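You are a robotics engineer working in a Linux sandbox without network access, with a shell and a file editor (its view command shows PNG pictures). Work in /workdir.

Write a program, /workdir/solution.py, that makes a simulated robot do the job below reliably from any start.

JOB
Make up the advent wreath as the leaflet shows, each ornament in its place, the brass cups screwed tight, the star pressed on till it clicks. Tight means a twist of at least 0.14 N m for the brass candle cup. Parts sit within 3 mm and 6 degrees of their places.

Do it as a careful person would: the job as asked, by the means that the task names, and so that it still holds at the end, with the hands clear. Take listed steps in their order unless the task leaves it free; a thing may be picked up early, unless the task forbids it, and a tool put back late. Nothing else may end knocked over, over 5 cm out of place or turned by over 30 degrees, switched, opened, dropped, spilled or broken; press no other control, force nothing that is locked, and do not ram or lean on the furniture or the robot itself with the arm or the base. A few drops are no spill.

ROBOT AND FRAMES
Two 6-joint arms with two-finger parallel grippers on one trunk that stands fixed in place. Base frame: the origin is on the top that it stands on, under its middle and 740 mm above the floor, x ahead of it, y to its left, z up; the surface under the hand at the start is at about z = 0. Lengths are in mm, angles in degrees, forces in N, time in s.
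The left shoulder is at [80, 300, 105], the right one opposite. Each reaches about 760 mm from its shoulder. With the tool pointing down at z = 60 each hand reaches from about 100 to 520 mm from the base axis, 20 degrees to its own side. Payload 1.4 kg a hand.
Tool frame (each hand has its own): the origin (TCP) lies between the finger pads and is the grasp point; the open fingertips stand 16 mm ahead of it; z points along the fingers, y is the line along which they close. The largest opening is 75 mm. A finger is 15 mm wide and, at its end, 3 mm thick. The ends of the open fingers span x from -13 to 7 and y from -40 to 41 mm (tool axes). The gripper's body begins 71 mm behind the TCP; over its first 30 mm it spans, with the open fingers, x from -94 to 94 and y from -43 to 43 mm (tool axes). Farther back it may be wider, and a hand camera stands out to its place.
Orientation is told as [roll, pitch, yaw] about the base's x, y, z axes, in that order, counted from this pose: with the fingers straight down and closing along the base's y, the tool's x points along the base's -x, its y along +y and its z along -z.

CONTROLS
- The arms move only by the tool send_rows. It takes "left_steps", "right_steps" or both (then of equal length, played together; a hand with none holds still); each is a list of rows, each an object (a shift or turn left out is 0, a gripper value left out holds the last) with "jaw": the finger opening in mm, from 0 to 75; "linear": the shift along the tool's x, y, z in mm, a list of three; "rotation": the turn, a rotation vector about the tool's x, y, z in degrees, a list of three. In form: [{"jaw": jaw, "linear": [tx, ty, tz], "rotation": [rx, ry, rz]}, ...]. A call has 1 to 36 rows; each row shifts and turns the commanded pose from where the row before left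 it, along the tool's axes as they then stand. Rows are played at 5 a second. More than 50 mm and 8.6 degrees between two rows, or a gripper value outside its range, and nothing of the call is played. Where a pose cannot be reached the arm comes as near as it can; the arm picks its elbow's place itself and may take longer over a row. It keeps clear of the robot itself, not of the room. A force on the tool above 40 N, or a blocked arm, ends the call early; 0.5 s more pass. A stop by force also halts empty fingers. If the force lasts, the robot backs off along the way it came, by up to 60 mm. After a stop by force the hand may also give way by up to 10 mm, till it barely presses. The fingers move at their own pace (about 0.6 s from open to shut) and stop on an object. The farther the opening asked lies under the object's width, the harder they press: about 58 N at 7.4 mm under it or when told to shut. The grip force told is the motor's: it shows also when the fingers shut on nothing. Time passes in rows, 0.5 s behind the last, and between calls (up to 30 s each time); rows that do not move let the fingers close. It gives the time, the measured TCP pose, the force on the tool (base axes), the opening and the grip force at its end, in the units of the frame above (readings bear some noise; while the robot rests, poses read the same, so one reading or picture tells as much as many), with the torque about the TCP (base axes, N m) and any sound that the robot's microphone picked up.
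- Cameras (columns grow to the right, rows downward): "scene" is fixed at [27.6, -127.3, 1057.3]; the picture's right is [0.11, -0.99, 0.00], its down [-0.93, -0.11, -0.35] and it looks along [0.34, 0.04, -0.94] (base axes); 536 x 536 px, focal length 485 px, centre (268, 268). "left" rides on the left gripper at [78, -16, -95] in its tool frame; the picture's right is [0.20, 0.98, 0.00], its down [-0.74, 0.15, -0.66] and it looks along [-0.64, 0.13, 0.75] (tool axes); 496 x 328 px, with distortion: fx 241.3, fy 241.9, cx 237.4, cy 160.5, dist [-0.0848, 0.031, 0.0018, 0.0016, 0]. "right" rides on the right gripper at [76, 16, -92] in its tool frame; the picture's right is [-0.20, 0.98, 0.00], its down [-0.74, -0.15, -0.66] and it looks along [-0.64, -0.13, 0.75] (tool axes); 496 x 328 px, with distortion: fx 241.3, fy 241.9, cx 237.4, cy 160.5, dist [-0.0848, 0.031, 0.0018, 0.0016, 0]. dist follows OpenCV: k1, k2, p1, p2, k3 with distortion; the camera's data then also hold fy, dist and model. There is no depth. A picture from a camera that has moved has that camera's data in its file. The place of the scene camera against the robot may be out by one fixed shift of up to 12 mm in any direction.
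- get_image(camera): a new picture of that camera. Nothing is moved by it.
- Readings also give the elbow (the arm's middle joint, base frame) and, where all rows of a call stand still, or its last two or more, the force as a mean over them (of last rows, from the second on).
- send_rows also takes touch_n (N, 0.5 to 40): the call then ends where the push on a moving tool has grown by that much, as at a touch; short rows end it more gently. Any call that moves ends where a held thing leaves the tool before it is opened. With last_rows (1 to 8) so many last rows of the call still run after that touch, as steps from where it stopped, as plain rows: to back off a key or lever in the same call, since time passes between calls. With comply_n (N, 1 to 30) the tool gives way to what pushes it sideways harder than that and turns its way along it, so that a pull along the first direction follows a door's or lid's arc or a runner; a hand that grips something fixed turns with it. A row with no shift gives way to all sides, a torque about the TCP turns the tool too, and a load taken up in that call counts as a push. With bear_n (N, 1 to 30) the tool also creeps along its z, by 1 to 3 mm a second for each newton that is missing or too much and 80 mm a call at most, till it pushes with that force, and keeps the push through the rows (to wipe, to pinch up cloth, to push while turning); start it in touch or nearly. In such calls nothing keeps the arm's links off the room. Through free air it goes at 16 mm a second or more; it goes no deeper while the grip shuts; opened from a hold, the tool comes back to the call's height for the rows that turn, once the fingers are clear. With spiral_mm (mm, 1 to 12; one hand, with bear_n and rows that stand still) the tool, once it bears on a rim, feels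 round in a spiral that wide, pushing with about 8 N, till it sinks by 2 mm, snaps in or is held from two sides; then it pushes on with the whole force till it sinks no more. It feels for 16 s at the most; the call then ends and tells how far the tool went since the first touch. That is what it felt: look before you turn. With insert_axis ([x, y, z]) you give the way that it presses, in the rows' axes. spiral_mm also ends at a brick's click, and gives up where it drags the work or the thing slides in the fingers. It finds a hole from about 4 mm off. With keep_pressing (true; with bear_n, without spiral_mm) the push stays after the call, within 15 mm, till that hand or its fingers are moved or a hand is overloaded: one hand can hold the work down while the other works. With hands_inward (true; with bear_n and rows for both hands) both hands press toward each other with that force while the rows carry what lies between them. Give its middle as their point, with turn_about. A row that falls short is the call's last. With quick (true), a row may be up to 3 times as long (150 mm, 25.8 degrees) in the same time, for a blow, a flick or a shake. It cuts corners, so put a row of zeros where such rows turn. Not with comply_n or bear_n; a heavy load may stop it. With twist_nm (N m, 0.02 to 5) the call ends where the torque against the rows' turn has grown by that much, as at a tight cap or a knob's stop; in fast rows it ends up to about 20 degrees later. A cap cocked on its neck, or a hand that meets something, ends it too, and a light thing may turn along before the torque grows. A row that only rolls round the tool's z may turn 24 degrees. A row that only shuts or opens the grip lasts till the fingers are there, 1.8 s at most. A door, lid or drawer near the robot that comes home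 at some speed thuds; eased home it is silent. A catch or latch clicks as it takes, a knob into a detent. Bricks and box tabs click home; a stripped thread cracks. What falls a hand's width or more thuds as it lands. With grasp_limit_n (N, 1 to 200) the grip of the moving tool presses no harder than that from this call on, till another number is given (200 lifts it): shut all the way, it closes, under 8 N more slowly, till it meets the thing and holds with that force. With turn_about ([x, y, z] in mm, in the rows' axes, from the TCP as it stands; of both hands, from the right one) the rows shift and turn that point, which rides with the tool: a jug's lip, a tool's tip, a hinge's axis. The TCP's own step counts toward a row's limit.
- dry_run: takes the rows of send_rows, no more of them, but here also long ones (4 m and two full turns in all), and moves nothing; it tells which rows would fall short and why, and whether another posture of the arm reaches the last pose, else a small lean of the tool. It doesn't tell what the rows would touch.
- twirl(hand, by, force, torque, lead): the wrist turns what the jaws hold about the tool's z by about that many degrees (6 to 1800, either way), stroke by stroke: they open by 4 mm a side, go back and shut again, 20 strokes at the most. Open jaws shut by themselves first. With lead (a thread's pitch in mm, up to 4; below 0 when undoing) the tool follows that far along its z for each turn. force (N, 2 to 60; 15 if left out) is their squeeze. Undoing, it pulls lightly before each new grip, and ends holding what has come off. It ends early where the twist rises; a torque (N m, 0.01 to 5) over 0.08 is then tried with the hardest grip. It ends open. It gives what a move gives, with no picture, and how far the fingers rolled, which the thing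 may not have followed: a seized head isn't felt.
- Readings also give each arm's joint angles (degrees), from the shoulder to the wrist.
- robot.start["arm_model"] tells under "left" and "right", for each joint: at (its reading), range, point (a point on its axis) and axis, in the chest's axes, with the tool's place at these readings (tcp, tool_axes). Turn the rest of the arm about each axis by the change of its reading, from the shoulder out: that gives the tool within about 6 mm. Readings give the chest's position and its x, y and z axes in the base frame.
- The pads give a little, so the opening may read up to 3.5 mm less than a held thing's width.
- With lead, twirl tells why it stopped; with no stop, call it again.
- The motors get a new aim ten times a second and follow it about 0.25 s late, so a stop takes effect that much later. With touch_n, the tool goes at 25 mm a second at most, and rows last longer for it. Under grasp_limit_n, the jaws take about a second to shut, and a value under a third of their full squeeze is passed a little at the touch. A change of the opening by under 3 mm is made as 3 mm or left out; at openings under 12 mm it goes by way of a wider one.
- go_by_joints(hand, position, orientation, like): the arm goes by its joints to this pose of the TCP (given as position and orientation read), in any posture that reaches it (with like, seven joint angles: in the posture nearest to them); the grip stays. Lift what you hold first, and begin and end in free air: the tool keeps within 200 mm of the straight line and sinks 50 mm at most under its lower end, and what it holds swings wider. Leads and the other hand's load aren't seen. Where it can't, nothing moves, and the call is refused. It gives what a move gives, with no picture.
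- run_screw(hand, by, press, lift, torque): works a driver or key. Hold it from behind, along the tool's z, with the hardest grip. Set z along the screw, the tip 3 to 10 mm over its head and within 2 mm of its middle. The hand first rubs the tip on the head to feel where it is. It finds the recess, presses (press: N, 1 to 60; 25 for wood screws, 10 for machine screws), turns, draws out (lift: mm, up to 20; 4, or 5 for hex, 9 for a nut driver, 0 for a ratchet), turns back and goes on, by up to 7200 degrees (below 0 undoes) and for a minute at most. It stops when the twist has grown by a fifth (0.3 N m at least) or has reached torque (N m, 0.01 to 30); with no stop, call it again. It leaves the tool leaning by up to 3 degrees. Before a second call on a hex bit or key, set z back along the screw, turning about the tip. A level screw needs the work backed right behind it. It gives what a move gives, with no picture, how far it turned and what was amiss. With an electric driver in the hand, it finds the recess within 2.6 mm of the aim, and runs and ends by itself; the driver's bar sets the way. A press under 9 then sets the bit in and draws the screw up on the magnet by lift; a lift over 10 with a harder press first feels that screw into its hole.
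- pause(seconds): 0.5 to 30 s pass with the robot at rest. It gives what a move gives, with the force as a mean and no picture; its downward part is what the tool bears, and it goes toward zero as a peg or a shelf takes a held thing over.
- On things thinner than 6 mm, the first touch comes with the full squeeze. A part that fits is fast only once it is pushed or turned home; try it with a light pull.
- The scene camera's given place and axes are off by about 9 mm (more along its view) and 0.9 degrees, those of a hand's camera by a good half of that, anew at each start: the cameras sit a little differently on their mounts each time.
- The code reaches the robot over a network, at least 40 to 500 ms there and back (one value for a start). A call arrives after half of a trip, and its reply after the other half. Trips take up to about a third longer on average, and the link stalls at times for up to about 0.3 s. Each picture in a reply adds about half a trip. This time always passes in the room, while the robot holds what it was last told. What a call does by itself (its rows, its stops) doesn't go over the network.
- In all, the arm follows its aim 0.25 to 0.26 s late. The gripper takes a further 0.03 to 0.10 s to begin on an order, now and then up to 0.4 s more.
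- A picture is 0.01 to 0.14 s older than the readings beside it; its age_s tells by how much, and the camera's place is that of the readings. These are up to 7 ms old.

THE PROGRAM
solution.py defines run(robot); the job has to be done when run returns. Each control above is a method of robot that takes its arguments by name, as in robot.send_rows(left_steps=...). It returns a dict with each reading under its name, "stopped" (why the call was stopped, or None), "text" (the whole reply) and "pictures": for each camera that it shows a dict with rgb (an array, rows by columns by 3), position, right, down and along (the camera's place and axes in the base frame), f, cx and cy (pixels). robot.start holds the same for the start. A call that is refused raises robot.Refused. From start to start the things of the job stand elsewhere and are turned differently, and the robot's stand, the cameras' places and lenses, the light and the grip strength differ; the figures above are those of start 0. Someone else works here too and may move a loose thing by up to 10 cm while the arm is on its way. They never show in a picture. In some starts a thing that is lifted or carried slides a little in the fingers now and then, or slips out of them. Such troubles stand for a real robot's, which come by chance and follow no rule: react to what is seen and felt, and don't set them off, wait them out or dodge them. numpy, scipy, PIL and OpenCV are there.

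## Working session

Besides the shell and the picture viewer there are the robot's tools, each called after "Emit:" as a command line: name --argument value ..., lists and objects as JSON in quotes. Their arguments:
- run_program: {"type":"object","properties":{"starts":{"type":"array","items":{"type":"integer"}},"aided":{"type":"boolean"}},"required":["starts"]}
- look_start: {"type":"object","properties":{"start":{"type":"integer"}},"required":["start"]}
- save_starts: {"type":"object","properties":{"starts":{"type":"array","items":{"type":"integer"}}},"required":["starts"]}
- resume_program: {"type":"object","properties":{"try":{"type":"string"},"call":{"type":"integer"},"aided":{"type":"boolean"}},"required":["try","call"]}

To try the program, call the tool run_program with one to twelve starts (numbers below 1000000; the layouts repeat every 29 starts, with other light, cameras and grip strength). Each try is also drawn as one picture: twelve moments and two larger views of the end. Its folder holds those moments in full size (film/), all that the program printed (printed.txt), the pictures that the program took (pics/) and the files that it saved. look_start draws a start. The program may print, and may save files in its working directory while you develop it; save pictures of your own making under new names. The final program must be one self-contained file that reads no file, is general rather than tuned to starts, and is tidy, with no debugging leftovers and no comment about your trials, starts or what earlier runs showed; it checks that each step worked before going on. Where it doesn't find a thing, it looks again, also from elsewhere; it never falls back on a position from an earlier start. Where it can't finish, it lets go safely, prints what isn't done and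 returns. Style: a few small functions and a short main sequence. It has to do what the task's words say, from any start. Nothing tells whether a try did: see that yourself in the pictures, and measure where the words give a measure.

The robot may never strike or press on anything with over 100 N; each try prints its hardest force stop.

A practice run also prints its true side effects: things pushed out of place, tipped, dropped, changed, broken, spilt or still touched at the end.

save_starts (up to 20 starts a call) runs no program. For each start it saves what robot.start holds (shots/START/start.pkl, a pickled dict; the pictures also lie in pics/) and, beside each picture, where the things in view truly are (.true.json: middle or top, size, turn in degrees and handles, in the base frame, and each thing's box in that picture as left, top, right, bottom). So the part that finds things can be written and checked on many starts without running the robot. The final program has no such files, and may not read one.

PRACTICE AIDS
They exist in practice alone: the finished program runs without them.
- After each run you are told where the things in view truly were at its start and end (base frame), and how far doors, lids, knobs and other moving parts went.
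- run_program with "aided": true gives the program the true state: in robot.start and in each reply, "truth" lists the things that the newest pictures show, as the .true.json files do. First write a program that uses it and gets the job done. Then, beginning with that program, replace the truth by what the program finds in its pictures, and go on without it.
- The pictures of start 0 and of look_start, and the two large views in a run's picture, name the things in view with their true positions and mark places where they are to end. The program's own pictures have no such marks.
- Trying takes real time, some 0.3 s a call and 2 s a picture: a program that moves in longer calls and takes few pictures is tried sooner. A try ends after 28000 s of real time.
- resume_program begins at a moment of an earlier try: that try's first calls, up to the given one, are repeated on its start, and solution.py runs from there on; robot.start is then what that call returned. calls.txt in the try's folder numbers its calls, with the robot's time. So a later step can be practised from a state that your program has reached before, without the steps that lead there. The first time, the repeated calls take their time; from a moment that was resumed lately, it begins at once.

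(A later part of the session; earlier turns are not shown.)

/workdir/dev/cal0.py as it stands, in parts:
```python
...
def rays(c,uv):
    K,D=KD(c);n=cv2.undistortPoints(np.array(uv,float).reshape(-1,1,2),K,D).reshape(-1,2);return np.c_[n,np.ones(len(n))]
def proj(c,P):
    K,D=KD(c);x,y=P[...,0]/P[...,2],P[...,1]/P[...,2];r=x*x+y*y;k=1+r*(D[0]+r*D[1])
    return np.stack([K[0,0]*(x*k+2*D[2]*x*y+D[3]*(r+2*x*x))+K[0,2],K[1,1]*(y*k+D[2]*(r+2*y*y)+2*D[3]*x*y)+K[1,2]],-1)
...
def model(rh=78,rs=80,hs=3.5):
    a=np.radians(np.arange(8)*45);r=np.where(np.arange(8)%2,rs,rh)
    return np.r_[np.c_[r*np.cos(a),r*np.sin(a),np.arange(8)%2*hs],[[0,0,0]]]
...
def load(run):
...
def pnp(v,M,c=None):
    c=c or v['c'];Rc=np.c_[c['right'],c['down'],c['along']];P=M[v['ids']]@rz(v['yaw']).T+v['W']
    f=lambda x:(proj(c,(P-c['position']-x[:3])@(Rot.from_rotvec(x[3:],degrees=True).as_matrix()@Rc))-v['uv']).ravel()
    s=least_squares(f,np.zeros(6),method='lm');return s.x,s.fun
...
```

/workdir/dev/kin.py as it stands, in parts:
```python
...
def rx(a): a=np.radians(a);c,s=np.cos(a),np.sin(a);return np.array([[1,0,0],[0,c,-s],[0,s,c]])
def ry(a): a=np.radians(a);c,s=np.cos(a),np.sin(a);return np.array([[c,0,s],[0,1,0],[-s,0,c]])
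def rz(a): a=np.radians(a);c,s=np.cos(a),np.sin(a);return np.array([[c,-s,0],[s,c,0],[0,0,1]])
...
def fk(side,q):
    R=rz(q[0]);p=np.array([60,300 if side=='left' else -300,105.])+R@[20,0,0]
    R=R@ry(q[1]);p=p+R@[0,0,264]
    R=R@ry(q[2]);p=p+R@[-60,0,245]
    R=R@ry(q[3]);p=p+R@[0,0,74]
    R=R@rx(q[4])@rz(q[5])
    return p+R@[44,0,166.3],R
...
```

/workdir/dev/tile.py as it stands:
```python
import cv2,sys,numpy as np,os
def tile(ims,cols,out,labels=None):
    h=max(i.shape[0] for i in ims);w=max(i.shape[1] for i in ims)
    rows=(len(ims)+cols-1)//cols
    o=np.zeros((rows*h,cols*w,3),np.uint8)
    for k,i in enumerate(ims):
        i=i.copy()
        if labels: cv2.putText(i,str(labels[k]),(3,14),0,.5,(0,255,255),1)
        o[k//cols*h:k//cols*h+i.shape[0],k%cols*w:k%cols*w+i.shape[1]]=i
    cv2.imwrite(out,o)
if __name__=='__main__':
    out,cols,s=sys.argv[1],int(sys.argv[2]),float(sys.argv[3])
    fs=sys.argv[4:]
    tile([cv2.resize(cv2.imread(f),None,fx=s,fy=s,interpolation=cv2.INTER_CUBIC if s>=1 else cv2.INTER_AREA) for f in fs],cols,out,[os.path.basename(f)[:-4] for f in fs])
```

```bash
cd /workdir; cat > dev/cal1.py <<'E'
from cal0 import *
def chain(side,q,e=np.zeros((6,3))):
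    R=rz(q[0]);p0=np.array([60,300 if side=='left' else -300,105.]);A=[np.array([0,0,1.])];P=[p0];p=p0+R@[20,0,0]
    A.append(R[:,1]);P.append(p);R=R@ry(q[1]);p=p+R@[0,0,264]
    A.append(R[:,1]);P.append(p);R=R@ry(q[2]);p=p+R@[-60,0,245]
    A.append(R[:,1]);P.append(p);R=R@ry(q[3]);p=p+R@[0,0,74]
    A.append(R[:,0]);P.append(p);R=R@rx(q[4]);A.append(R[:,2]);P.append(p);R=R@rz(q[5])
    return np.array(A),np.array(P),p+R@[44,0,166.3],R
def grav(side,q):
    A,P,p,R=chain(side,q)
    ms=[(1,1.4,(P[1]+P[2])/2),(2,1.0,(P[2]+P[3])/2),(3,.45,P[3]),(4,.4,P[4]),(5,.7,P[4]+R@[10,0,70])]
    return np.array([sum(m*A[j]@np.cross(c-P[j],[0,0,-9.81e-3]) for k,m,c in ms if k>=j) for j in range(6)])
MOUNT={'left':([78.3,-16,-95.4],[[.203,.979,0],[-.738,.153,-.657],[-.643,.133,.754]]),'right':([77.7,16,-94],[[-.203,.979,0],[-.738,-.153,-.657],[-.643,-.133,.754]])}
def mount(side):
    p,R=MOUNT[side];return np.array(p,float),Rot.from_matrix(np.array(R).T).as_matrix()
def prep(run):
    V=pickle.load(open(f'/workdir/dev/V_{run}.pkl','rb'));M=model(80,80,3.3)
    V=[v for v in V if len(v['ids'])>=7]
    for v in V:
        v['c']['cx']-=.5
        x,r=pnp(v,M);c=v['c'];v['cp']=c['position']+x[:3];v['cR']=Rot.from_rotvec(x[3:],degrees=True).as_matrix()@np.c_[c['right'],c['down'],c['along']];v['g']=grav(v['side'],v['q']);v['x']=x
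    return V
if __name__=='__main__':
  for run in('005_start4','005_start10','005_start21'):
    V=prep(run)
    for side in('left','right'):
        U=[v for v in V if v['side']==side and v['tag']=='cal'];mp,mR=mount(side)
        print(run,side,'raw mean',np.mean([v['x'] for v in U],0),'sd',np.std([v['x'] for v in U],0))
        for mode in range(3):
            def f(x,full=False):
                o=[]
                for v in U:
                    p,R=fk(side,v['q']+x[:6]+(mode>0)*x[17:23]*v['g']+(mode>1)*x[23:29]*(v['q']-[0,10,95,65,0,0])/57.3);cp=p+R@(mp+x[6:9]);cR=R@Rot.from_rotvec(x[9:12],degrees=True).as_matrix()@mR
                    W=v['W'];tp=W+x[12:15]+rz(x[15])@(v['cp']-W)*(1+x[16]/100);tR=rz(x[15])@v['cR']
                    dr=Rot.from_matrix(tR@cR.T).as_rotvec(degrees=True)
                    look=tR.T@(W+x[12:15]-tp)
                    o.append(np.r_[cp+cR@look-(W+x[12:15]),dr*3])
                if full:return np.array(o)
                return np.r_[np.ravel(o),x[:6]/10,x[6:9]/30,x[9:12]/1,x[12:14]/2,x[14]/10,x[15],x[16]/10,x[17:23]/3,x[23:29]/5]
            s=least_squares(f,np.zeros(29),method='lm');x=s.x;r=f(x,True)
            print(mode,'rms',r.std(0)/[1,1,1,3,3,3],'off',x[:6],'cam',x[6:12],'W',x[12:17],'k',x[17:23],x[23:29] if mode>1 else '')
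E
cd dev; time python3 cal1.py
```

```text
005_start4 left raw mean [-28.91 -19.95   9.91  -2.95  -4.93   5.34] sd [ 9.59 15.89  6.03  1.58  0.95  0.4 ]
0 rms [0.65 0.58 0.7  0.1  0.09 0.14] off [-3.29 -1.14  1.86 -5.61 -3.57 -5.03] cam [ 2.02 -5.51 -0.72  0.11 -0.37 -0.04] W [ 5.68 -4.47  2.2  -3.04 -8.98] k [0. 0. 0. 0. 0. 0.] 
1 rms [0.71 0.54 0.5  0.12 0.1  0.14] off [-3.3  -2.52  6.39 -6.25 -3.56 -5.  ] cam [ 1.78 -5.46 -0.86  0.13 -0.34 -0.04] W [ 3.45 -1.41  0.85 -3.08 -9.19] k [ 0.    0.08 -0.61  0.56  1.01  0.74] 
2 rms [0.63 0.52 0.48 0.1  0.1  0.12] off [-3.49 -3.44  4.61 -6.53 -3.55 -5.02] cam [-0.31 -5.07  0.14  0.11 -0.42 -0.04] W [  2.18   0.3    2.35  -3.06 -10.84] k [ 0.    0.16 -0.13  0.46 -0.07  0.1 ] [-0.24 -1.52 -1.8  -0.89 -0.48 -0.08]
005_start4 right raw mean [-13.91  -8.91  19.21  -1.55  -0.05   0.29] sd [7.19 6.26 2.64 0.31 0.14 0.1 ]
0 rms [0.64 0.64 0.64 0.14 0.12 0.21] off [ 0.16  0.08  0.71  0.53  0.46 -1.27] cam [  0.28   0.68 -10.79   0.22  -0.27  -0.01] W [ 1.    0.39  4.    0.96 -7.61] k [0. 0. 0. 0. 0. 0.] 
1 rms [0.65 0.66 0.6  0.13 0.09 0.2 ] off [ 0.17 -0.38  0.59  0.62  0.46 -1.26] cam [ 0.84  0.67 -8.82  0.22 -0.27 -0.01] W [ 0.63 -0.14  2.47  0.97 -7.39] k [0.   0.04 0.02 0.45 1.24 1.19] 
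2 rms [0.67 0.53 0.55 0.11 0.09 0.2 ] off [ 0.93  1.33  0.98  1.02  0.55 -1.16] cam [ 0.16  0.48 -7.23  0.15 -0.49 -0.01] W [ 0.78  0.12  2.95  0.92 -7.89] k [ 0.   -0.19 -0.1   0.07 -1.45  0.47] [-0.74  1.7   0.15 -0.35 -1.94 -0.06]
005_start10 left raw mean [-3.35 -0.62  2.58  4.64 -2.41 -2.01] sd [3.57 4.2  8.93 0.47 0.34 0.42]
0 rms [0.76 0.83 0.99 0.18 0.13 0.18] off [-1.76  0.39 -0.48  1.4  -4.52  2.16] cam [-9.83  2.51  8.08  0.23  0.47  0.02] W [-1.08  1.67  4.88 -0.77 -7.  ] k [0. 0. 0. 0. 0. 0.] 
1 rms [0.65 0.84 0.96 0.18 0.13 0.17] off [-1.74  0.47 -0.36  1.33 -4.5   2.31] cam [-9.58  2.59  8.99  0.24  0.48  0.02] W [-0.33  1.03  4.19 -0.9  -6.91] k [ 0.    0.01 -0.08  0.73 -0.34  0.81] 
2 rms [0.7  0.79 0.94 0.18 0.12 0.16] off [-2.23  1.32 -0.17  0.99 -4.51  2.23] cam [-9.85  2.57  7.93  0.24  0.44  0.02] W [ 0.1   0.55  3.86 -0.82 -7.12] k [ 0.   -0.08 -0.09  0.68 -0.72  0.27] [-0.64  0.63  0.21  0.33 -0.37 -0.05]
005_start10 right raw mean [-11.54  -9.05   8.42   0.23   2.09   0.13] sd [5.59 6.35 4.06 0.5  0.33 0.33]
0 rms [0.7  0.62 0.5  0.14 0.11 0.2 ] off [-1.06  0.09  1.18  0.38 -2.39 -1.16] cam [ 1.25  3.13  3.42  0.37 -0.2  -0.02] W [ 0.57  0.27  0.14  0.42 -7.66] k [0. 0. 0. 0. 0. 0.] 
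1 rms [0.61 0.64 0.45 0.12 0.1  0.19] off [-1.06 -0.44 -0.63  1.06 -2.38 -1.11] cam [ 1.74  3.27  2.71  0.38 -0.16 -0.02] W [ 0.22 -0.07  3.54  0.39 -7.17] k [0.   0.06 0.2  0.55 0.09 1.96] 
2 rms [0.55 0.62 0.44 0.12 0.08 0.16] off [-0.9   0.5  -1.96  0.92 -2.36 -1.09] cam [ 1.2   3.1   4.37  0.36 -0.29 -0.02] W [ 0.04 -0.24  2.43  0.38 -7.53] k [ 0.   -0.09  0.47  0.82 -1.98  0.49] [-0.19  1.   -0.27  0.18 -1.23 -0.13]
005_start21 left raw mean [-8.86  5.52  8.28  0.57  0.59  1.46] sd [4.55 5.03 3.24 0.23 0.39 0.19]
0 rms [0.64 0.66 0.87 0.19 0.17 0.17] off [-0.08 -0.22  0.27  0.8  -0.13 -1.23] cam [-4.05  2.85  2.01  0.02  0.08 -0.02] W [ 0.81 -0.55  7.83 -0.34 -8.55] k [0. 0. 0. 0. 0. 0.] 
1 rms [0.62 0.6  0.82 0.14 0.14 0.17] off [-0.07 -0.33  4.01  0.02 -0.13 -1.18] cam [-3.85  2.87  5.    0.03  0.09 -0.02] W [ 0.74 -0.43  2.7  -0.38 -8.7 ] k [ 0.   -0.   -0.59  1.2   0.74  0.91] 
2 rms [0.58 0.6  0.81 0.14 0.13 0.16] off [-0.27 -0.76  2.95 -1.12 -0.12 -1.19] cam [-4.94  2.94  4.79 -0.01  0.12 -0.02] W [ 0.14  0.22  0.46 -0.38 -9.62] k [ 0.    0.03 -0.15  1.46  1.34  0.24] [-0.25 -0.63 -0.92  0.2   0.34 -0.06]
005_start21 right raw mean [ -8.05 -19.51  16.2   -1.84   2.82  -0.71] sd [10.72  6.4   3.87  0.43  0.3   0.28]
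0 rms [0.79 0.7  0.69 0.13 0.14 0.16] off [-1.28  0.12  0.99  1.98 -1.25 -0.62] cam [ 4.27 -3.77 -6.85 -0.44  0.05  0.  ] W [-0.93 -1.64  2.94  0.35 -7.78] k [0. 0. 0. 0. 0. 0.] 
1 rms [0.75 0.71 0.68 0.13 0.11 0.15] off [-1.27 -0.29 -1.93  2.65 -1.24 -0.57] cam [ 5.26 -3.76 -5.9  -0.44  0.06  0.  ] W [-0.93 -1.61  3.89  0.32 -7.13] k [0.   0.05 0.41 0.41 0.78 1.59] 
2 rms [0.75 0.55 0.57 0.1  0.11 0.13] off [-0.54  2.19 -2.77  2.89 -1.16 -0.45] cam [ 6.1  -3.79 -5.37 -0.5  -0.11  0.01] W [-0.07 -0.35  2.25  0.26 -6.43] k [ 0.   -0.27  0.51  0.38 -1.1   0.3 ] [-0.69  3.11  0.98  0.73 -1.68 -0.1 ]
real	0m9.169s
user	0m9.237s
sys	0m0.078s
```

```bash
cd /workdir/dev; sed -i 's/model(80,80,3.3)/model(74,74,3.05)/' cal1.py; cat > cal2.py <<'E'
from cal1 import *
for run in('005_start4','005_start10','005_start21'):
    V=prep(run)
    log=pickle.load(open(f'/workdir/runs/{run}/log.pkl','rb'))
    for side in('left','right'):
        Q=[ik(side,e[4][side+'_position'],ori(e[4][side+'_orientation'])) for e in log if e[0]=='move' and e[1]==side]
        U=[v for v in V if v['side']==side and v['tag']=='cal'];mp,mR=mount(side)
        cm=np.array([np.r_[v['R'].T@(v['c']['position']-v['p']),Rot.from_matrix(v['R'].T@np.c_[v['c']['right'],v['c']['down'],v['c']['along']]@mR.T).as_rotvec(degrees=True)] for v in U])
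        print(run,side,'mount given',cm.mean(0),cm.std(0))
        for v in U:
            k=[i for i,q in enumerate(Q) if np.abs(q-v['q']).max()<1e-6][0];v['s']=np.clip((Q[k]-Q[k-1])/1.,-1,1)
            c=v['c'];R=Rot.from_matrix(np.c_[c['right'],c['down'],c['along']]@mR.T).as_matrix()@Rot.from_rotvec(-cm.mean(0)[3:],degrees=True).as_matrix();v['q']=ik(side,c['position']-R@cm.mean(0)[:3],R)
        for mode in range(3):
            def f(x,full=False):
                o=[]
                for v in U:
                    p,R=fk(side,v['q']+x[:6]+(mode>1)*x[17:23]*v['g']+(mode>0)*x[23:29]*v['s']);cp=p+R@(mp+x[6:9]);cR=R@Rot.from_rotvec(x[9:12],degrees=True).as_matrix()@mR
                    W=v['W'];tp=W+x[12:15]+rz(x[15])@(v['cp']-W)*(1+x[16]/100);tR=rz(x[15])@v['cR']
                    dr=Rot.from_matrix(tR@cR.T).as_rotvec(degrees=True)
                    look=tR.T@(W+x[12:15]-tp)
                    o.append(np.r_[cp+cR@look-(W+x[12:15]),dr*3])
                if full:return np.array(o)
                return np.r_[np.ravel(o),x[:6]/10,x[6:9]/30,x[9:12]/1,x[12:14]/2,x[14]/10,x[15],x[16]/10,x[17:23]/3,x[23:29]/1]
            s=least_squares(f,np.zeros(29),method='lm');x=s.x;r=f(x,True)
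            print(mode,'rms',r.std(0)/[1,1,1,3,3,3],'off',x[:6],'W',x[12:17],'k',x[17:23] if mode>1 else '',x[23:29] if mode>0 else '')
E
python3 cal2.py
```

```text
005_start4 left mount given [ 77.97 -15.47 -95.74  -0.02  -0.05   0.02] [0.83 0.66 0.24 0.07 0.05 0.07]
0 rms [0.67 0.57 0.64 0.09 0.11 0.15] off [-3.43 -1.09  1.73 -5.48 -3.55 -5.06] W [ 5.15 -3.65  3.6  -3.14 -1.53] k  
1 rms [0.44 0.44 0.6  0.11 0.09 0.09] off [-3.44 -1.03  1.82 -5.62 -3.57 -5.19] W [ 5.14 -3.77  3.86 -3.02 -1.92] k  [-0.14 -0.04 -0.04 -0.02 -0.09 -0.08]
2 rms [0.46 0.41 0.43 0.12 0.09 0.07] off [-3.45 -2.1   6.22 -6.22 -3.57 -5.12] W [ 3.31 -1.2   2.3  -3.09 -2.12] k [ 0.    0.06 -0.61  0.42  1.35  0.31] [-0.13 -0.06 -0.03 -0.02 -0.03 -0.07]
005_start4 right mount given [ 78.14  16.02 -93.87   0.08  -0.03  -0.01] [0.32 0.35 0.25 0.08 0.08 0.07]
0 rms [0.6  0.55 0.64 0.14 0.12 0.15] off [ 0.17  0.02  0.62  0.68  0.37 -1.27] W [ 0.79  0.09  3.5   0.97 -0.18] k  
1 rms [0.37 0.36 0.64 0.12 0.11 0.09] off [ 0.2   0.23  0.18  0.93  0.41 -1.08] W [1.01 0.53 5.58 0.83 0.01] k  [-0.13 -0.01  0.01 -0.01 -0.06 -0.05]
2 rms [0.38 0.4  0.61 0.11 0.07 0.09] off [ 0.22 -0.13  0.75  0.81  0.41 -1.08] W [0.7  0.08 2.85 0.85 0.07] k [ 0.    0.02 -0.07  0.45  1.51  0.49] [-0.13 -0.01  0.01 -0.   -0.05 -0.05]
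005_start10 left mount given [ 77.84 -15.41 -95.61   0.05   0.07  -0.01] [1.03 0.63 0.39 0.08 0.1  0.05]
0 rms [0.72 0.77 0.99 0.17 0.13 0.18] off [-1.95  0.31 -0.23  1.15 -4.64  2.2 ] W [-1.25  2.01  4.9  -0.99  0.59] k  
1 rms [0.57 0.55 0.97 0.15 0.12 0.12] off [-1.94  0.6  -0.42  1.04 -4.62  2.3 ] W [-0.42  1.24  5.1  -1.06  0.29] k  [-0.14 -0.01  0.04  0.02 -0.05 -0.06]
2 rms [0.52 0.52 0.95 0.16 0.12 0.13] off [-1.93  0.9   0.61  0.62 -4.61  2.37] W [ 0.03  0.84  3.87 -1.12  0.18] k [ 0.   -0.03 -0.17  0.59 -0.67  0.17] [-0.13 -0.01  0.03  0.05 -0.07 -0.05]
005_start10 right mount given [ 78.08  15.94 -93.86  -0.04   0.11   0.03] [0.28 0.46 0.24 0.1  0.06 0.04]
0 rms [0.84 0.65 0.65 0.13 0.12 0.2 ] off [-1.06  0.04  0.77  0.72 -2.38 -1.11] W [ 0.26 -0.03  1.65  0.39  0.09] k  
1 rms [0.44 0.42 0.6  0.14 0.1  0.1 ] off [-1.04  0.24  0.08  1.24 -2.38 -1.18] W [ 0.68  0.32  5.49  0.49 -0.09] k  [-0.17 -0.02 -0.02 -0.05 -0.07 -0.06]
2 rms [0.44 0.36 0.58 0.14 0.08 0.1 ] off [-1.05 -0.1  -2.12  1.71 -2.37 -1.18] W [0.73 0.37 6.8  0.49 0.53] k [0.   0.05 0.3  0.39 0.43 0.12] [-0.16 -0.02 -0.01 -0.01 -0.07 -0.06]
005_start21 left mount given [ 78.44 -16.02 -95.89  -0.04   0.02   0.  ] [0.62 0.98 0.25 0.04 0.06 0.04]
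0 rms [0.62 0.58 0.83 0.18 0.15 0.17] off [-0.02 -0.19  0.28  0.75 -0.1  -1.23] W [-0.01  0.27  8.24 -0.28 -1.14] k  
1 rms [0.45 0.44 0.79 0.17 0.11 0.1 ] off [-0.08  0.04  0.07  0.74 -0.13 -1.35] W [ 0.57 -0.43  8.44 -0.19 -1.03] k  [-0.15 -0.09 -0.05 -0.05 -0.05 -0.06]
2 rms [0.42 0.39 0.76 0.12 0.11 0.1 ] off [-0.06 -0.23  2.61  0.13 -0.13 -1.29] W [ 0.36 -0.16  4.22 -0.23 -1.03] k [ 0.    0.02 -0.37  0.95  0.77  0.12] [-0.13 -0.1  -0.04 -0.02 -0.03 -0.06]
005_start21 right mount given [ 78.    15.97 -93.78  -0.    -0.02  -0.02] [0.22 0.22 0.15 0.07 0.03 0.04]
0 rms [0.82 0.73 0.65 0.15 0.14 0.17] off [-1.25  0.17  0.9   2.1  -1.25 -0.61] W [-0.87 -1.58  1.68  0.37 -0.34] k  
1 rms [0.53 0.44 0.61 0.14 0.13 0.1 ] off [-1.24  0.47  0.22  2.5  -1.22 -0.61] W [-0.45 -1.01  6.43  0.41  0.01] k  [-0.16 -0.01  0.03  0.02 -0.06 -0.06]
2 rms [0.55 0.44 0.59 0.12 0.11 0.1 ] off [-1.24  0.06 -1.62  2.79 -1.22 -0.63] W [-0.57 -1.21  5.86  0.43  0.42] k [0.   0.04 0.3  0.2  1.09 0.53] [-0.16 -0.02  0.03  0.04 -0.06 -0.06]
```

```bash
cd /workdir; python3 - <<'E'
import cv2,sys,glob,numpy as np
sys.path.insert(0,'dev')
from tile import tile
def g(f,s=2):
    i=cv2.imread(f).astype(np.float32)/255
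    return cv2.resize((i**.6*255).astype(np.uint8),None,fx=s,fy=s,interpolation=cv2.INTER_CUBIC)
a=sorted(glob.glob('runs/005_start4/pics/*_left.png'));b=sorted(glob.glob('runs/005_start4/pics/*_right.png'))
tile([g(a[-3])[150:],g(a[-1])[150:],g(b[-3])[150:],g(b[-2])[150:]],2,'view/a.png')
E
```

```text
(no output)
```

View /workdir/view/a.png

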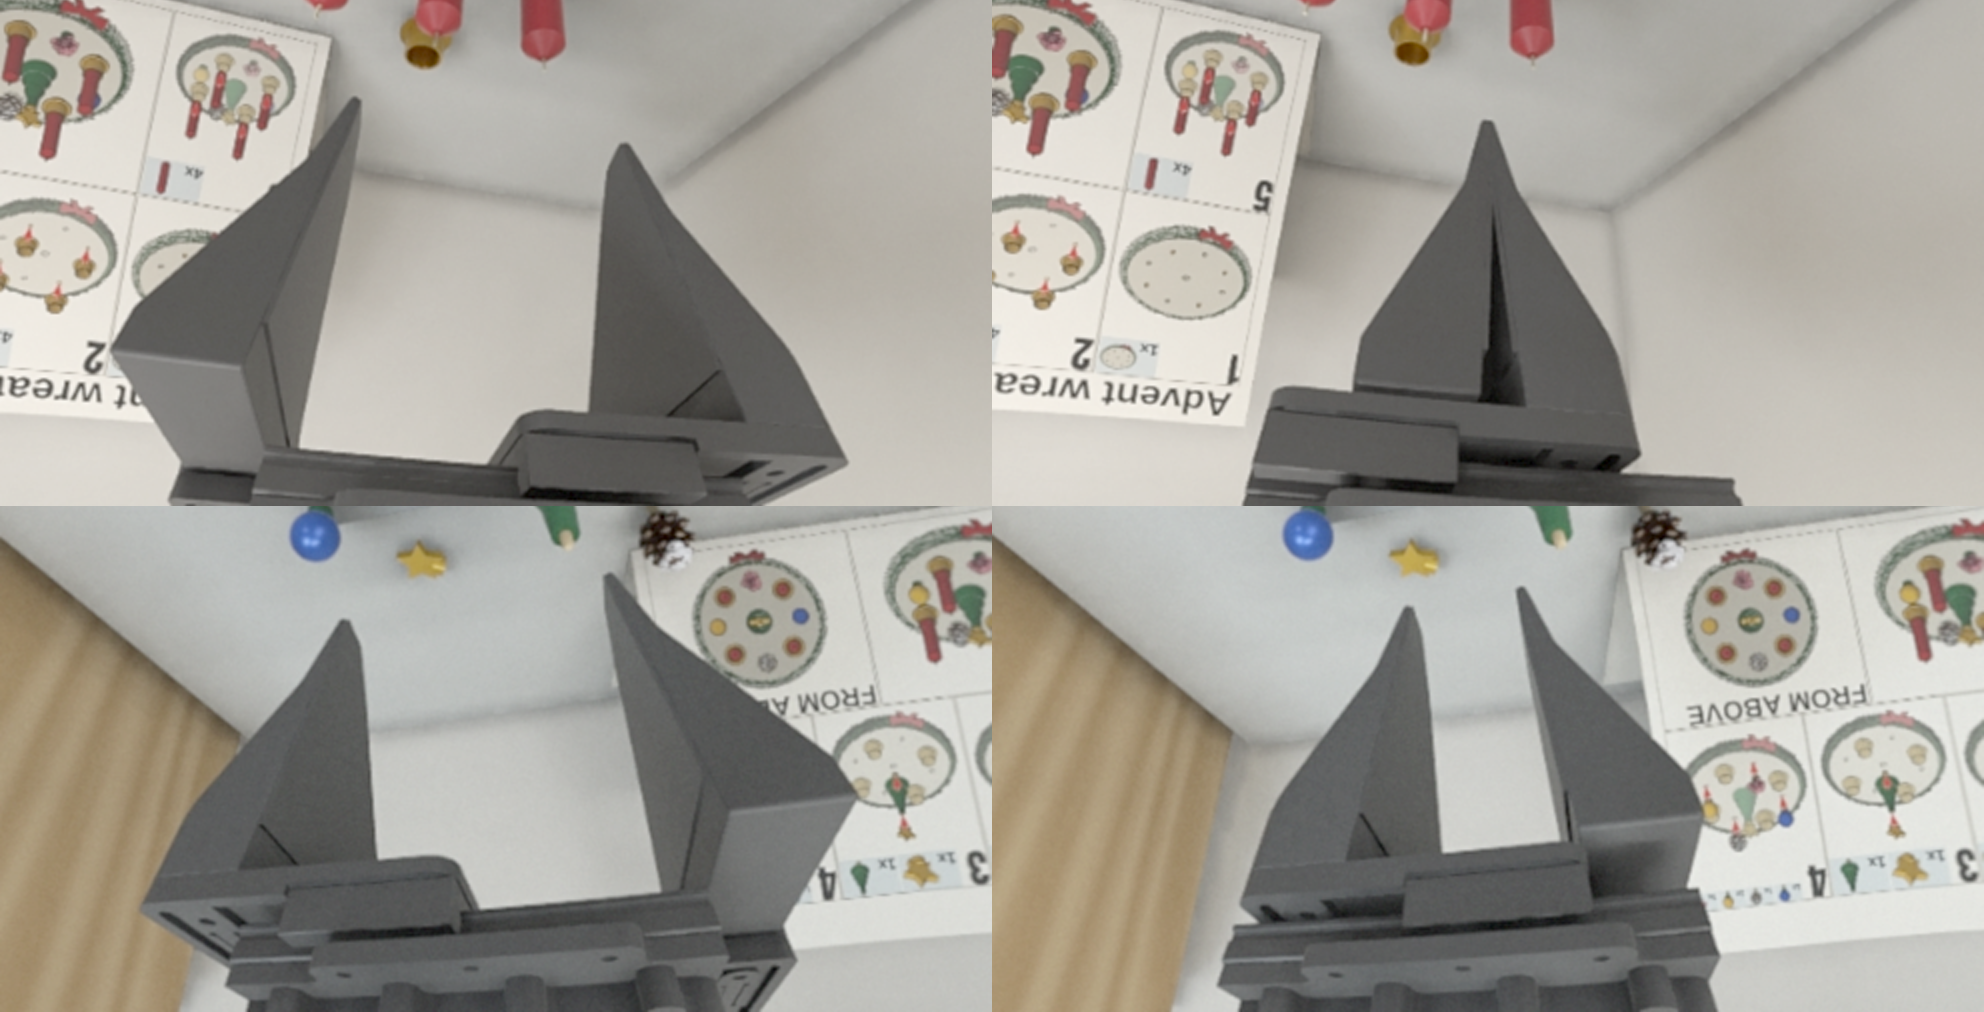

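```bash
cd /workdir/dev; cat > fr0.py <<'E'
from cal1 import *
for run,st in(('005_start4',4),('005_start10',10)):
    log=pickle.load(open(f'/workdir/runs/{run}/log.pkl','rb'));d=pickle.load(open(f'/workdir/shots/{st}/start.pkl','rb'))
    for side in('left','right'):
        M=[e for e in log if e[0]=='move' and e[1]==side]
        Q=np.array([ik(side,e[4][side+'_position'],ori(e[4][side+'_orientation'])) for e in M])
        Ts=[];p=np.zeros(3);R=np.eye(3)
        for e in M:
            for r in e[2]:
                p=p+R@r.get('linear',[0,0,0]);R=R@Rot.from_rotvec(r.get('rotation',[0,0,0]),degrees=True).as_matrix()
            Ts.append((p,R))
        dQ=np.diff(Q,axis=0);G=np.array([grav(side,q) for q in Q])[1:];big=np.abs(dQ)>2.5
        def slack(x):
            R=ori(x[3:6]);return np.array([ik(side,d[side+'_position']+x[:3]+R@p,R@Rr) for p,Rr in Ts])-Q
        f=lambda x:((slack(x)[1:]-x[6:12]*np.sign(dQ)-x[12:18]*G*[0,1,1,1,1,0])[big])
        s=least_squares(f,np.zeros(18));x=s.x
        r=slack(x)[1:]-x[6:12]*np.sign(dQ)-x[12:18]*G
        print(run,side,'init',x[:6],'b',x[6:12],'g',x[12:18],'res',np.array([r[big[:,j],j].std() for j in range(6)]))
        if st==10 and side=='right':
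            S=slack(x)
            for k in range(len(S)-42,len(S)-3): print(S[k],Q[k]-Q[k-1],M[k][4][side+'_ft_force'])
E
python3 fr0.py
```

```text
005_start4 left init [ 0.44 -0.84 -0.15 -0.25  0.46  0.07] b [0.2  0.52 0.45 0.33 0.25 0.34] g [10.23  0.01 -0.02 -0.28 -0.22  0.  ] res [0.1  0.2  0.28 0.28 0.13 0.13]
005_start4 right init [-0.03 -0.26 -1.16 -0.01  1.89 -0.04] b [0.21 0.43 0.43 0.23 0.35 0.38] g [ 4.57  0.03  0.04 -0.04  0.84  0.  ] res [0.15 0.17 0.18 0.16 0.1  0.17]
005_start10 left init [ 0.28 -0.48 -0.97 -0.42  0.66  0.01] b [0.26 0.65 0.68 0.27 0.31 0.34] g [-4.03 -0.03  0.08 -1.73 -1.39  0.  ] res [0.19 0.21 0.29 0.26 0.16 0.17]
005_start10 right init [-0.61 -0.27 -0.53  0.13  1.71 -0.11] b [0.16 0.48 0.34 0.3  0.29 0.43] g [ 2.81  0.01  0.01  0.16 -0.77  0.  ] res [0.18 0.28 0.35 0.19 0.13 0.19]
[ 0.24  0.33  0.03 -0.07  0.37  0.54] [  2.01   5.04 -10.44  12.09   6.33  56.14] [-5.9, -6.2, -4.9]
[-0.09 -0.32  0.36 -0.32  0.31  0.59] [ -0.48 -10.39  17.21 -14.94   2.46  46.27] [3.9, 3.9, 1.5]
[-0.4   0.38 -0.32  0.18 -0.28 -0.55] [ -4.77   3.58 -19.49  22.26  -3.18 -40.75] [-5.7, -3.8, -5.8]
[ 0.09  0.26 -0.17  0.2   0.3   0.39] [ 9.13  4.96 -7.18  5.89 13.28  7.36] [-2.6, -5.6, -3.3]
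[-0.47  0.63  0.46 -0.33 -0.62 -0.1 ] [ -9.6    0.62  12.27 -18.29 -13.14  11.1 ] [1.5, 1.1, 2.5]
[ 0.2   0.94 -0.52  0.59 -0.08 -0.19] [  2.16   3.25   0.08   3.02  -6.37 -92.83] [-5.7, -4.8, -1.3]
[-0.09  0.7  -0.56  0.52  0.17  0.48] [ -0.75   7.58 -11.43   2.55   7.75 134.24] [5.0, 4.2, 2.4]
[ 0.03 -0.69  0.45 -0.25  0.19 -0.67] [  11.07  -16.01   19.47   -9.43    6.54 -162.71] [3.2, 2.8, 1.3]
[-0.35 -0.24 -0.27  0.12 -0.48  0.42] [-29.19  -6.29  -0.33  11.77 -28.97  68.04] [-3.1, -1.0, -2.9]
[ 0.06  0.86 -0.37 -0.03  0.18 -0.51] [ 15.03  23.81 -22.68   0.25   8.4   -3.13] [2.4, 1.6, 0.9]
[ 0.11  0.84 -0.07 -0.14  0.   -0.51] [ 0.34  1.   -0.   -0.25  0.78 -0.89] [-6.4, -5.2, -2.2]
[ 0.09  0.52  0.34 -0.27 -0.04 -0.46] [ 0.09  0.29 -0.12  0.02 -0.13 -0.05] [-4.4, -3.4, -2.1]
[ 0.    0.27  0.7  -0.33 -0.19 -0.48] [ 0.05 -0.06  0.07 -0.07  0.1   0.07] [-0.6, 0.1, 0.1]
[-0.08  0.02  1.02 -0.37 -0.33 -0.5 ] [ 0.   -0.    0.03 -0.02  0.    0.  ] [0.2, 1.1, 0.5]
[-0.14  0.34  0.5  -0.16 -0.34 -0.56] [-0.07 -0.    0.02 -0.   -0.01 -0.07] [0.6, -0.6, 1.2]
[-0.04  0.38  0.15 -0.13 -0.26 -0.52] [-0.22  0.29 -0.15  0.17 -0.1  -0.17] [-5.9, -3.9, -2.4]
[-0.2   0.73 -0.35  0.07 -0.34 -0.49] [ 0.04 -0.02 -0.    0.01  0.06 -0.15] [-4.1, -2.7, -2.4]
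[-0.29  0.71 -0.37  0.13 -0.36 -0.58] [-0.04  0.35 -0.49  0.15 -0.01 -0.04] [-4.3, -2.8, -2.2]
[-0.2   0.39  0.14 -0.09 -0.34 -0.49] [ 0.04 -0.01 -0.01  0.01  0.01  0.04] [-1.7, 0.2, -0.2]
[-0.22  0.04  0.69 -0.4  -0.38 -0.4 ] [ 0.14  0.02 -0.04  0.1   0.06  0.03] [-2.8, -2.1, -2.0]
[-0.12 -0.17  0.58 -0.48 -0.33 -0.25] [ 0.03 -0.12  0.61 -0.13 -0.02 -0.02] [-2.2, -1.0, -1.0]
[-0.02 -0.43  0.61 -0.42 -0.27 -0.12] [ 0.02 -0.06  0.46 -0.26 -0.03  0.  ] [7.1, 4.9, 3.2]
[ 0.06 -0.34  0.29 -0.44 -0.26 -0.01] [ 0.08  0.14 -0.04  0.11  0.02  0.05] [-0.3, -1.0, -0.6]
[ 0.16 -0.07 -0.02 -0.31 -0.27  0.18] [ 0.06 -0.03 -0.05 -0.05  0.03 -0.02] [-2.7, -2.3, -1.8]
[ 0.16  0.06 -0.19 -0.35 -0.16  0.28] [ 0.16  0.1  -0.19  0.12 -0.08  0.05] [-1.7, -2.2, -2.1]
[ 0.18  0.32 -0.17 -0.2  -0.12  0.34] [ 0.14 -0.02 -0.39 -0.06 -0.01  0.1 ] [-1.3, -3.4, -1.7]
[ 0.04  0.08  0.18 -0.27 -0.15  0.2 ] [-0.02  0.    0.02 -0.02 -0.   -0.02] [-3.1, -2.4, -2.5]
[-0.08 -0.04  0.38 -0.15 -0.23 -0.04] [-0.04 -0.12  0.16 -0.2   0.05  0.08] [1.5, 0.1, 2.2]
[-0.05 -0.3   0.26 -0.19 -0.27 -0.15] [-0.19  0.03  0.47 -0.04  0.02 -0.05] [-1.2, -1.3, -1.1]
[-0.21 -0.53  0.64 -0.3  -0.3  -0.32] [ 0.    0.   -0.03  0.02  0.    0.  ] [3.2, 2.5, 0.5]
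[-0.19 -0.39  0.12  0.09 -0.3  -0.29] [-0.03 -0.1   0.13 -0.03 -0.   -0.03] [4.5, 3.3, 1.6]
[-0.15 -0.4  -0.23  0.09 -0.28 -0.3 ] [-0.04  0.04 -0.04  0.36 -0.02  0.01] [-3.0, -0.3, -2.1]
[-0.23 -0.37 -0.22  0.03 -0.27 -0.28] [ 0.08 -0.   -0.41  0.42 -0.   -0.02] [-0.8, -0.6, -1.6]
[-0.16 -0.27 -0.55  0.28 -0.28 -0.32] [-0.06 -0.06 -0.07  0.12  0.01  0.04] [-1.1, 0.1, -2.0]
[-0.17 -0.34 -0.09 -0.13 -0.27 -0.23] [ 0.01  0.03 -0.05  0.04 -0.02 -0.09] [-1.0, 1.1, -1.3]
[-0.19 -0.35  0.26 -0.33 -0.31 -0.26] [ 0.01 -0.02  0.04 -0.16  0.04  0.03] [2.3, 1.8, 0.7]
[-0.16 -0.42  0.18 -0.21 -0.23 -0.32] [-0.02  0.04  0.47 -0.48 -0.07  0.07] [4.0, 1.9, 1.4]
[-0.15 -0.51  0.3  -0.33 -0.28 -0.3 ] [-0.01  0.05  0.28 -0.24  0.05 -0.02] [3.7, 3.6, 0.4]
[ 0.05 -0.94  0.86  0.42  0.19  0.59] [-39.31 -36.36  23.43   7.3   14.02  27.58] [0.8, 0.0, 0.6]
```

```bash
cd /workdir/dev; cat > tips0.py <<'E'
from cal1 import *
def apexes(g,guess):
    out=[]
    for (u,v),up in guess:
        u,v=int(u),int(v);s=np.s_[v-32:v+40,u-36:u+36];w=g[s]
        dark=np.percentile(w,4);bright=np.percentile(w,70);m=w<(dark+bright)/2
        big=cv2.resize(w,None,fx=4,fy=4,interpolation=cv2.INTER_CUBIC)<(dark+bright)/2
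        lab,n=ndi.label(big);k=np.bincount(lab[-1])[1:].argmax()+1;yy,xx=np.nonzero(lab==k)
        P=np.c_[(xx+.5)/4-.5+u-36,(yy+.5)/4-.5+v-32];h=P@up;top=P[h>h.max()-3]
        out.append(top.mean(0))
    return np.array(out)
cams={('005_start4','left'):[2,-5.5,-.7,.11,-.37,0],('005_start4','right'):[.3,.7,-10.8,.22,-.27,0],('005_start10','left'):[-9.8,2.5,8,.23,.47,0],('005_start10','right'):[1.25,3.1,3.4,.37,-.2,0],('005_start21','left'):[-4,2.85,2,0,.08,0],('005_start21','right'):[4.3,-3.8,-6.9,-.44,.05,0]}
for (run,side),x in cams.items():
    log=pickle.load(open(f'/workdir/runs/{run}/log.pkl','rb'))
    ps=[e[4]['pictures'][side] for e in log if e[0]=='pic' and e[1]==side and e[2]=='cal']
    g=np.percentile([cv2.cvtColor(p['rgb'],cv2.COLOR_RGB2GRAY) for p in ps],80,axis=0).astype(np.float32);c=dict(ps[0],cx=236.9,cy=160)
    mp,mR=mount(side);mp=mp+x[:3];mR=Rot.from_rotvec(x[3:],degrees=True).as_matrix()@mR
    T=np.array([[3,-39,16],[3,39,16.]]);uv=proj(c,(T-mp)@mR);up=proj(c,(T+[0,0,1]-mp)@mR)-uv;up/=np.linalg.norm(up,axis=1)[:,None]
    a=apexes(g,zip(uv,up));d=rays(c,a)@mR.T
    P=mp+d*((np.array([-39,39])-mp[1])/d[:,1])[:,None]
    # common x,z with separation 78
    d2=d/d[:,2:3];k=78/(d2[1,1]-d2[0,1]);Q=mp+d2*k
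    print(run,side,(a-uv).ravel(),Q.ravel(),'mid',Q.mean(0))
E
python3 tips0.py
```

```text
005_start4 left [-0.56  1.29 -0.04  1.47] [  2.77 -39.11  15.02   2.64  38.89  15.02] mid [ 2.7  -0.11 15.02]
005_start4 right [-0.95 -0.34  1.25 -0.79] [  4.5  -38.63  14.16   4.51  39.37  14.16] mid [ 4.51  0.37 14.16]
005_start10 left [-1.04 -3.35  1.86 -2.27] [  5.52 -39.22  14.81   5.33  38.78  14.81] mid [ 5.42 -0.22 14.81]
005_start10 right [-0.72 -2.4   0.5  -3.28] [  4.76 -38.7   15.95   5.05  39.3   15.95] mid [ 4.91  0.3  15.95]
005_start21 left [-1.39  0.92 -0.01  0.53] [  3.07 -39.43  14.82   3.42  38.57  14.82] mid [ 3.25 -0.43 14.82]
005_start21 right [-0.51 -2.36  0.54 -2.65] [  4.75 -38.67  16.     4.71  39.33  16.  ] mid [ 4.73  0.33 16.  ]
```

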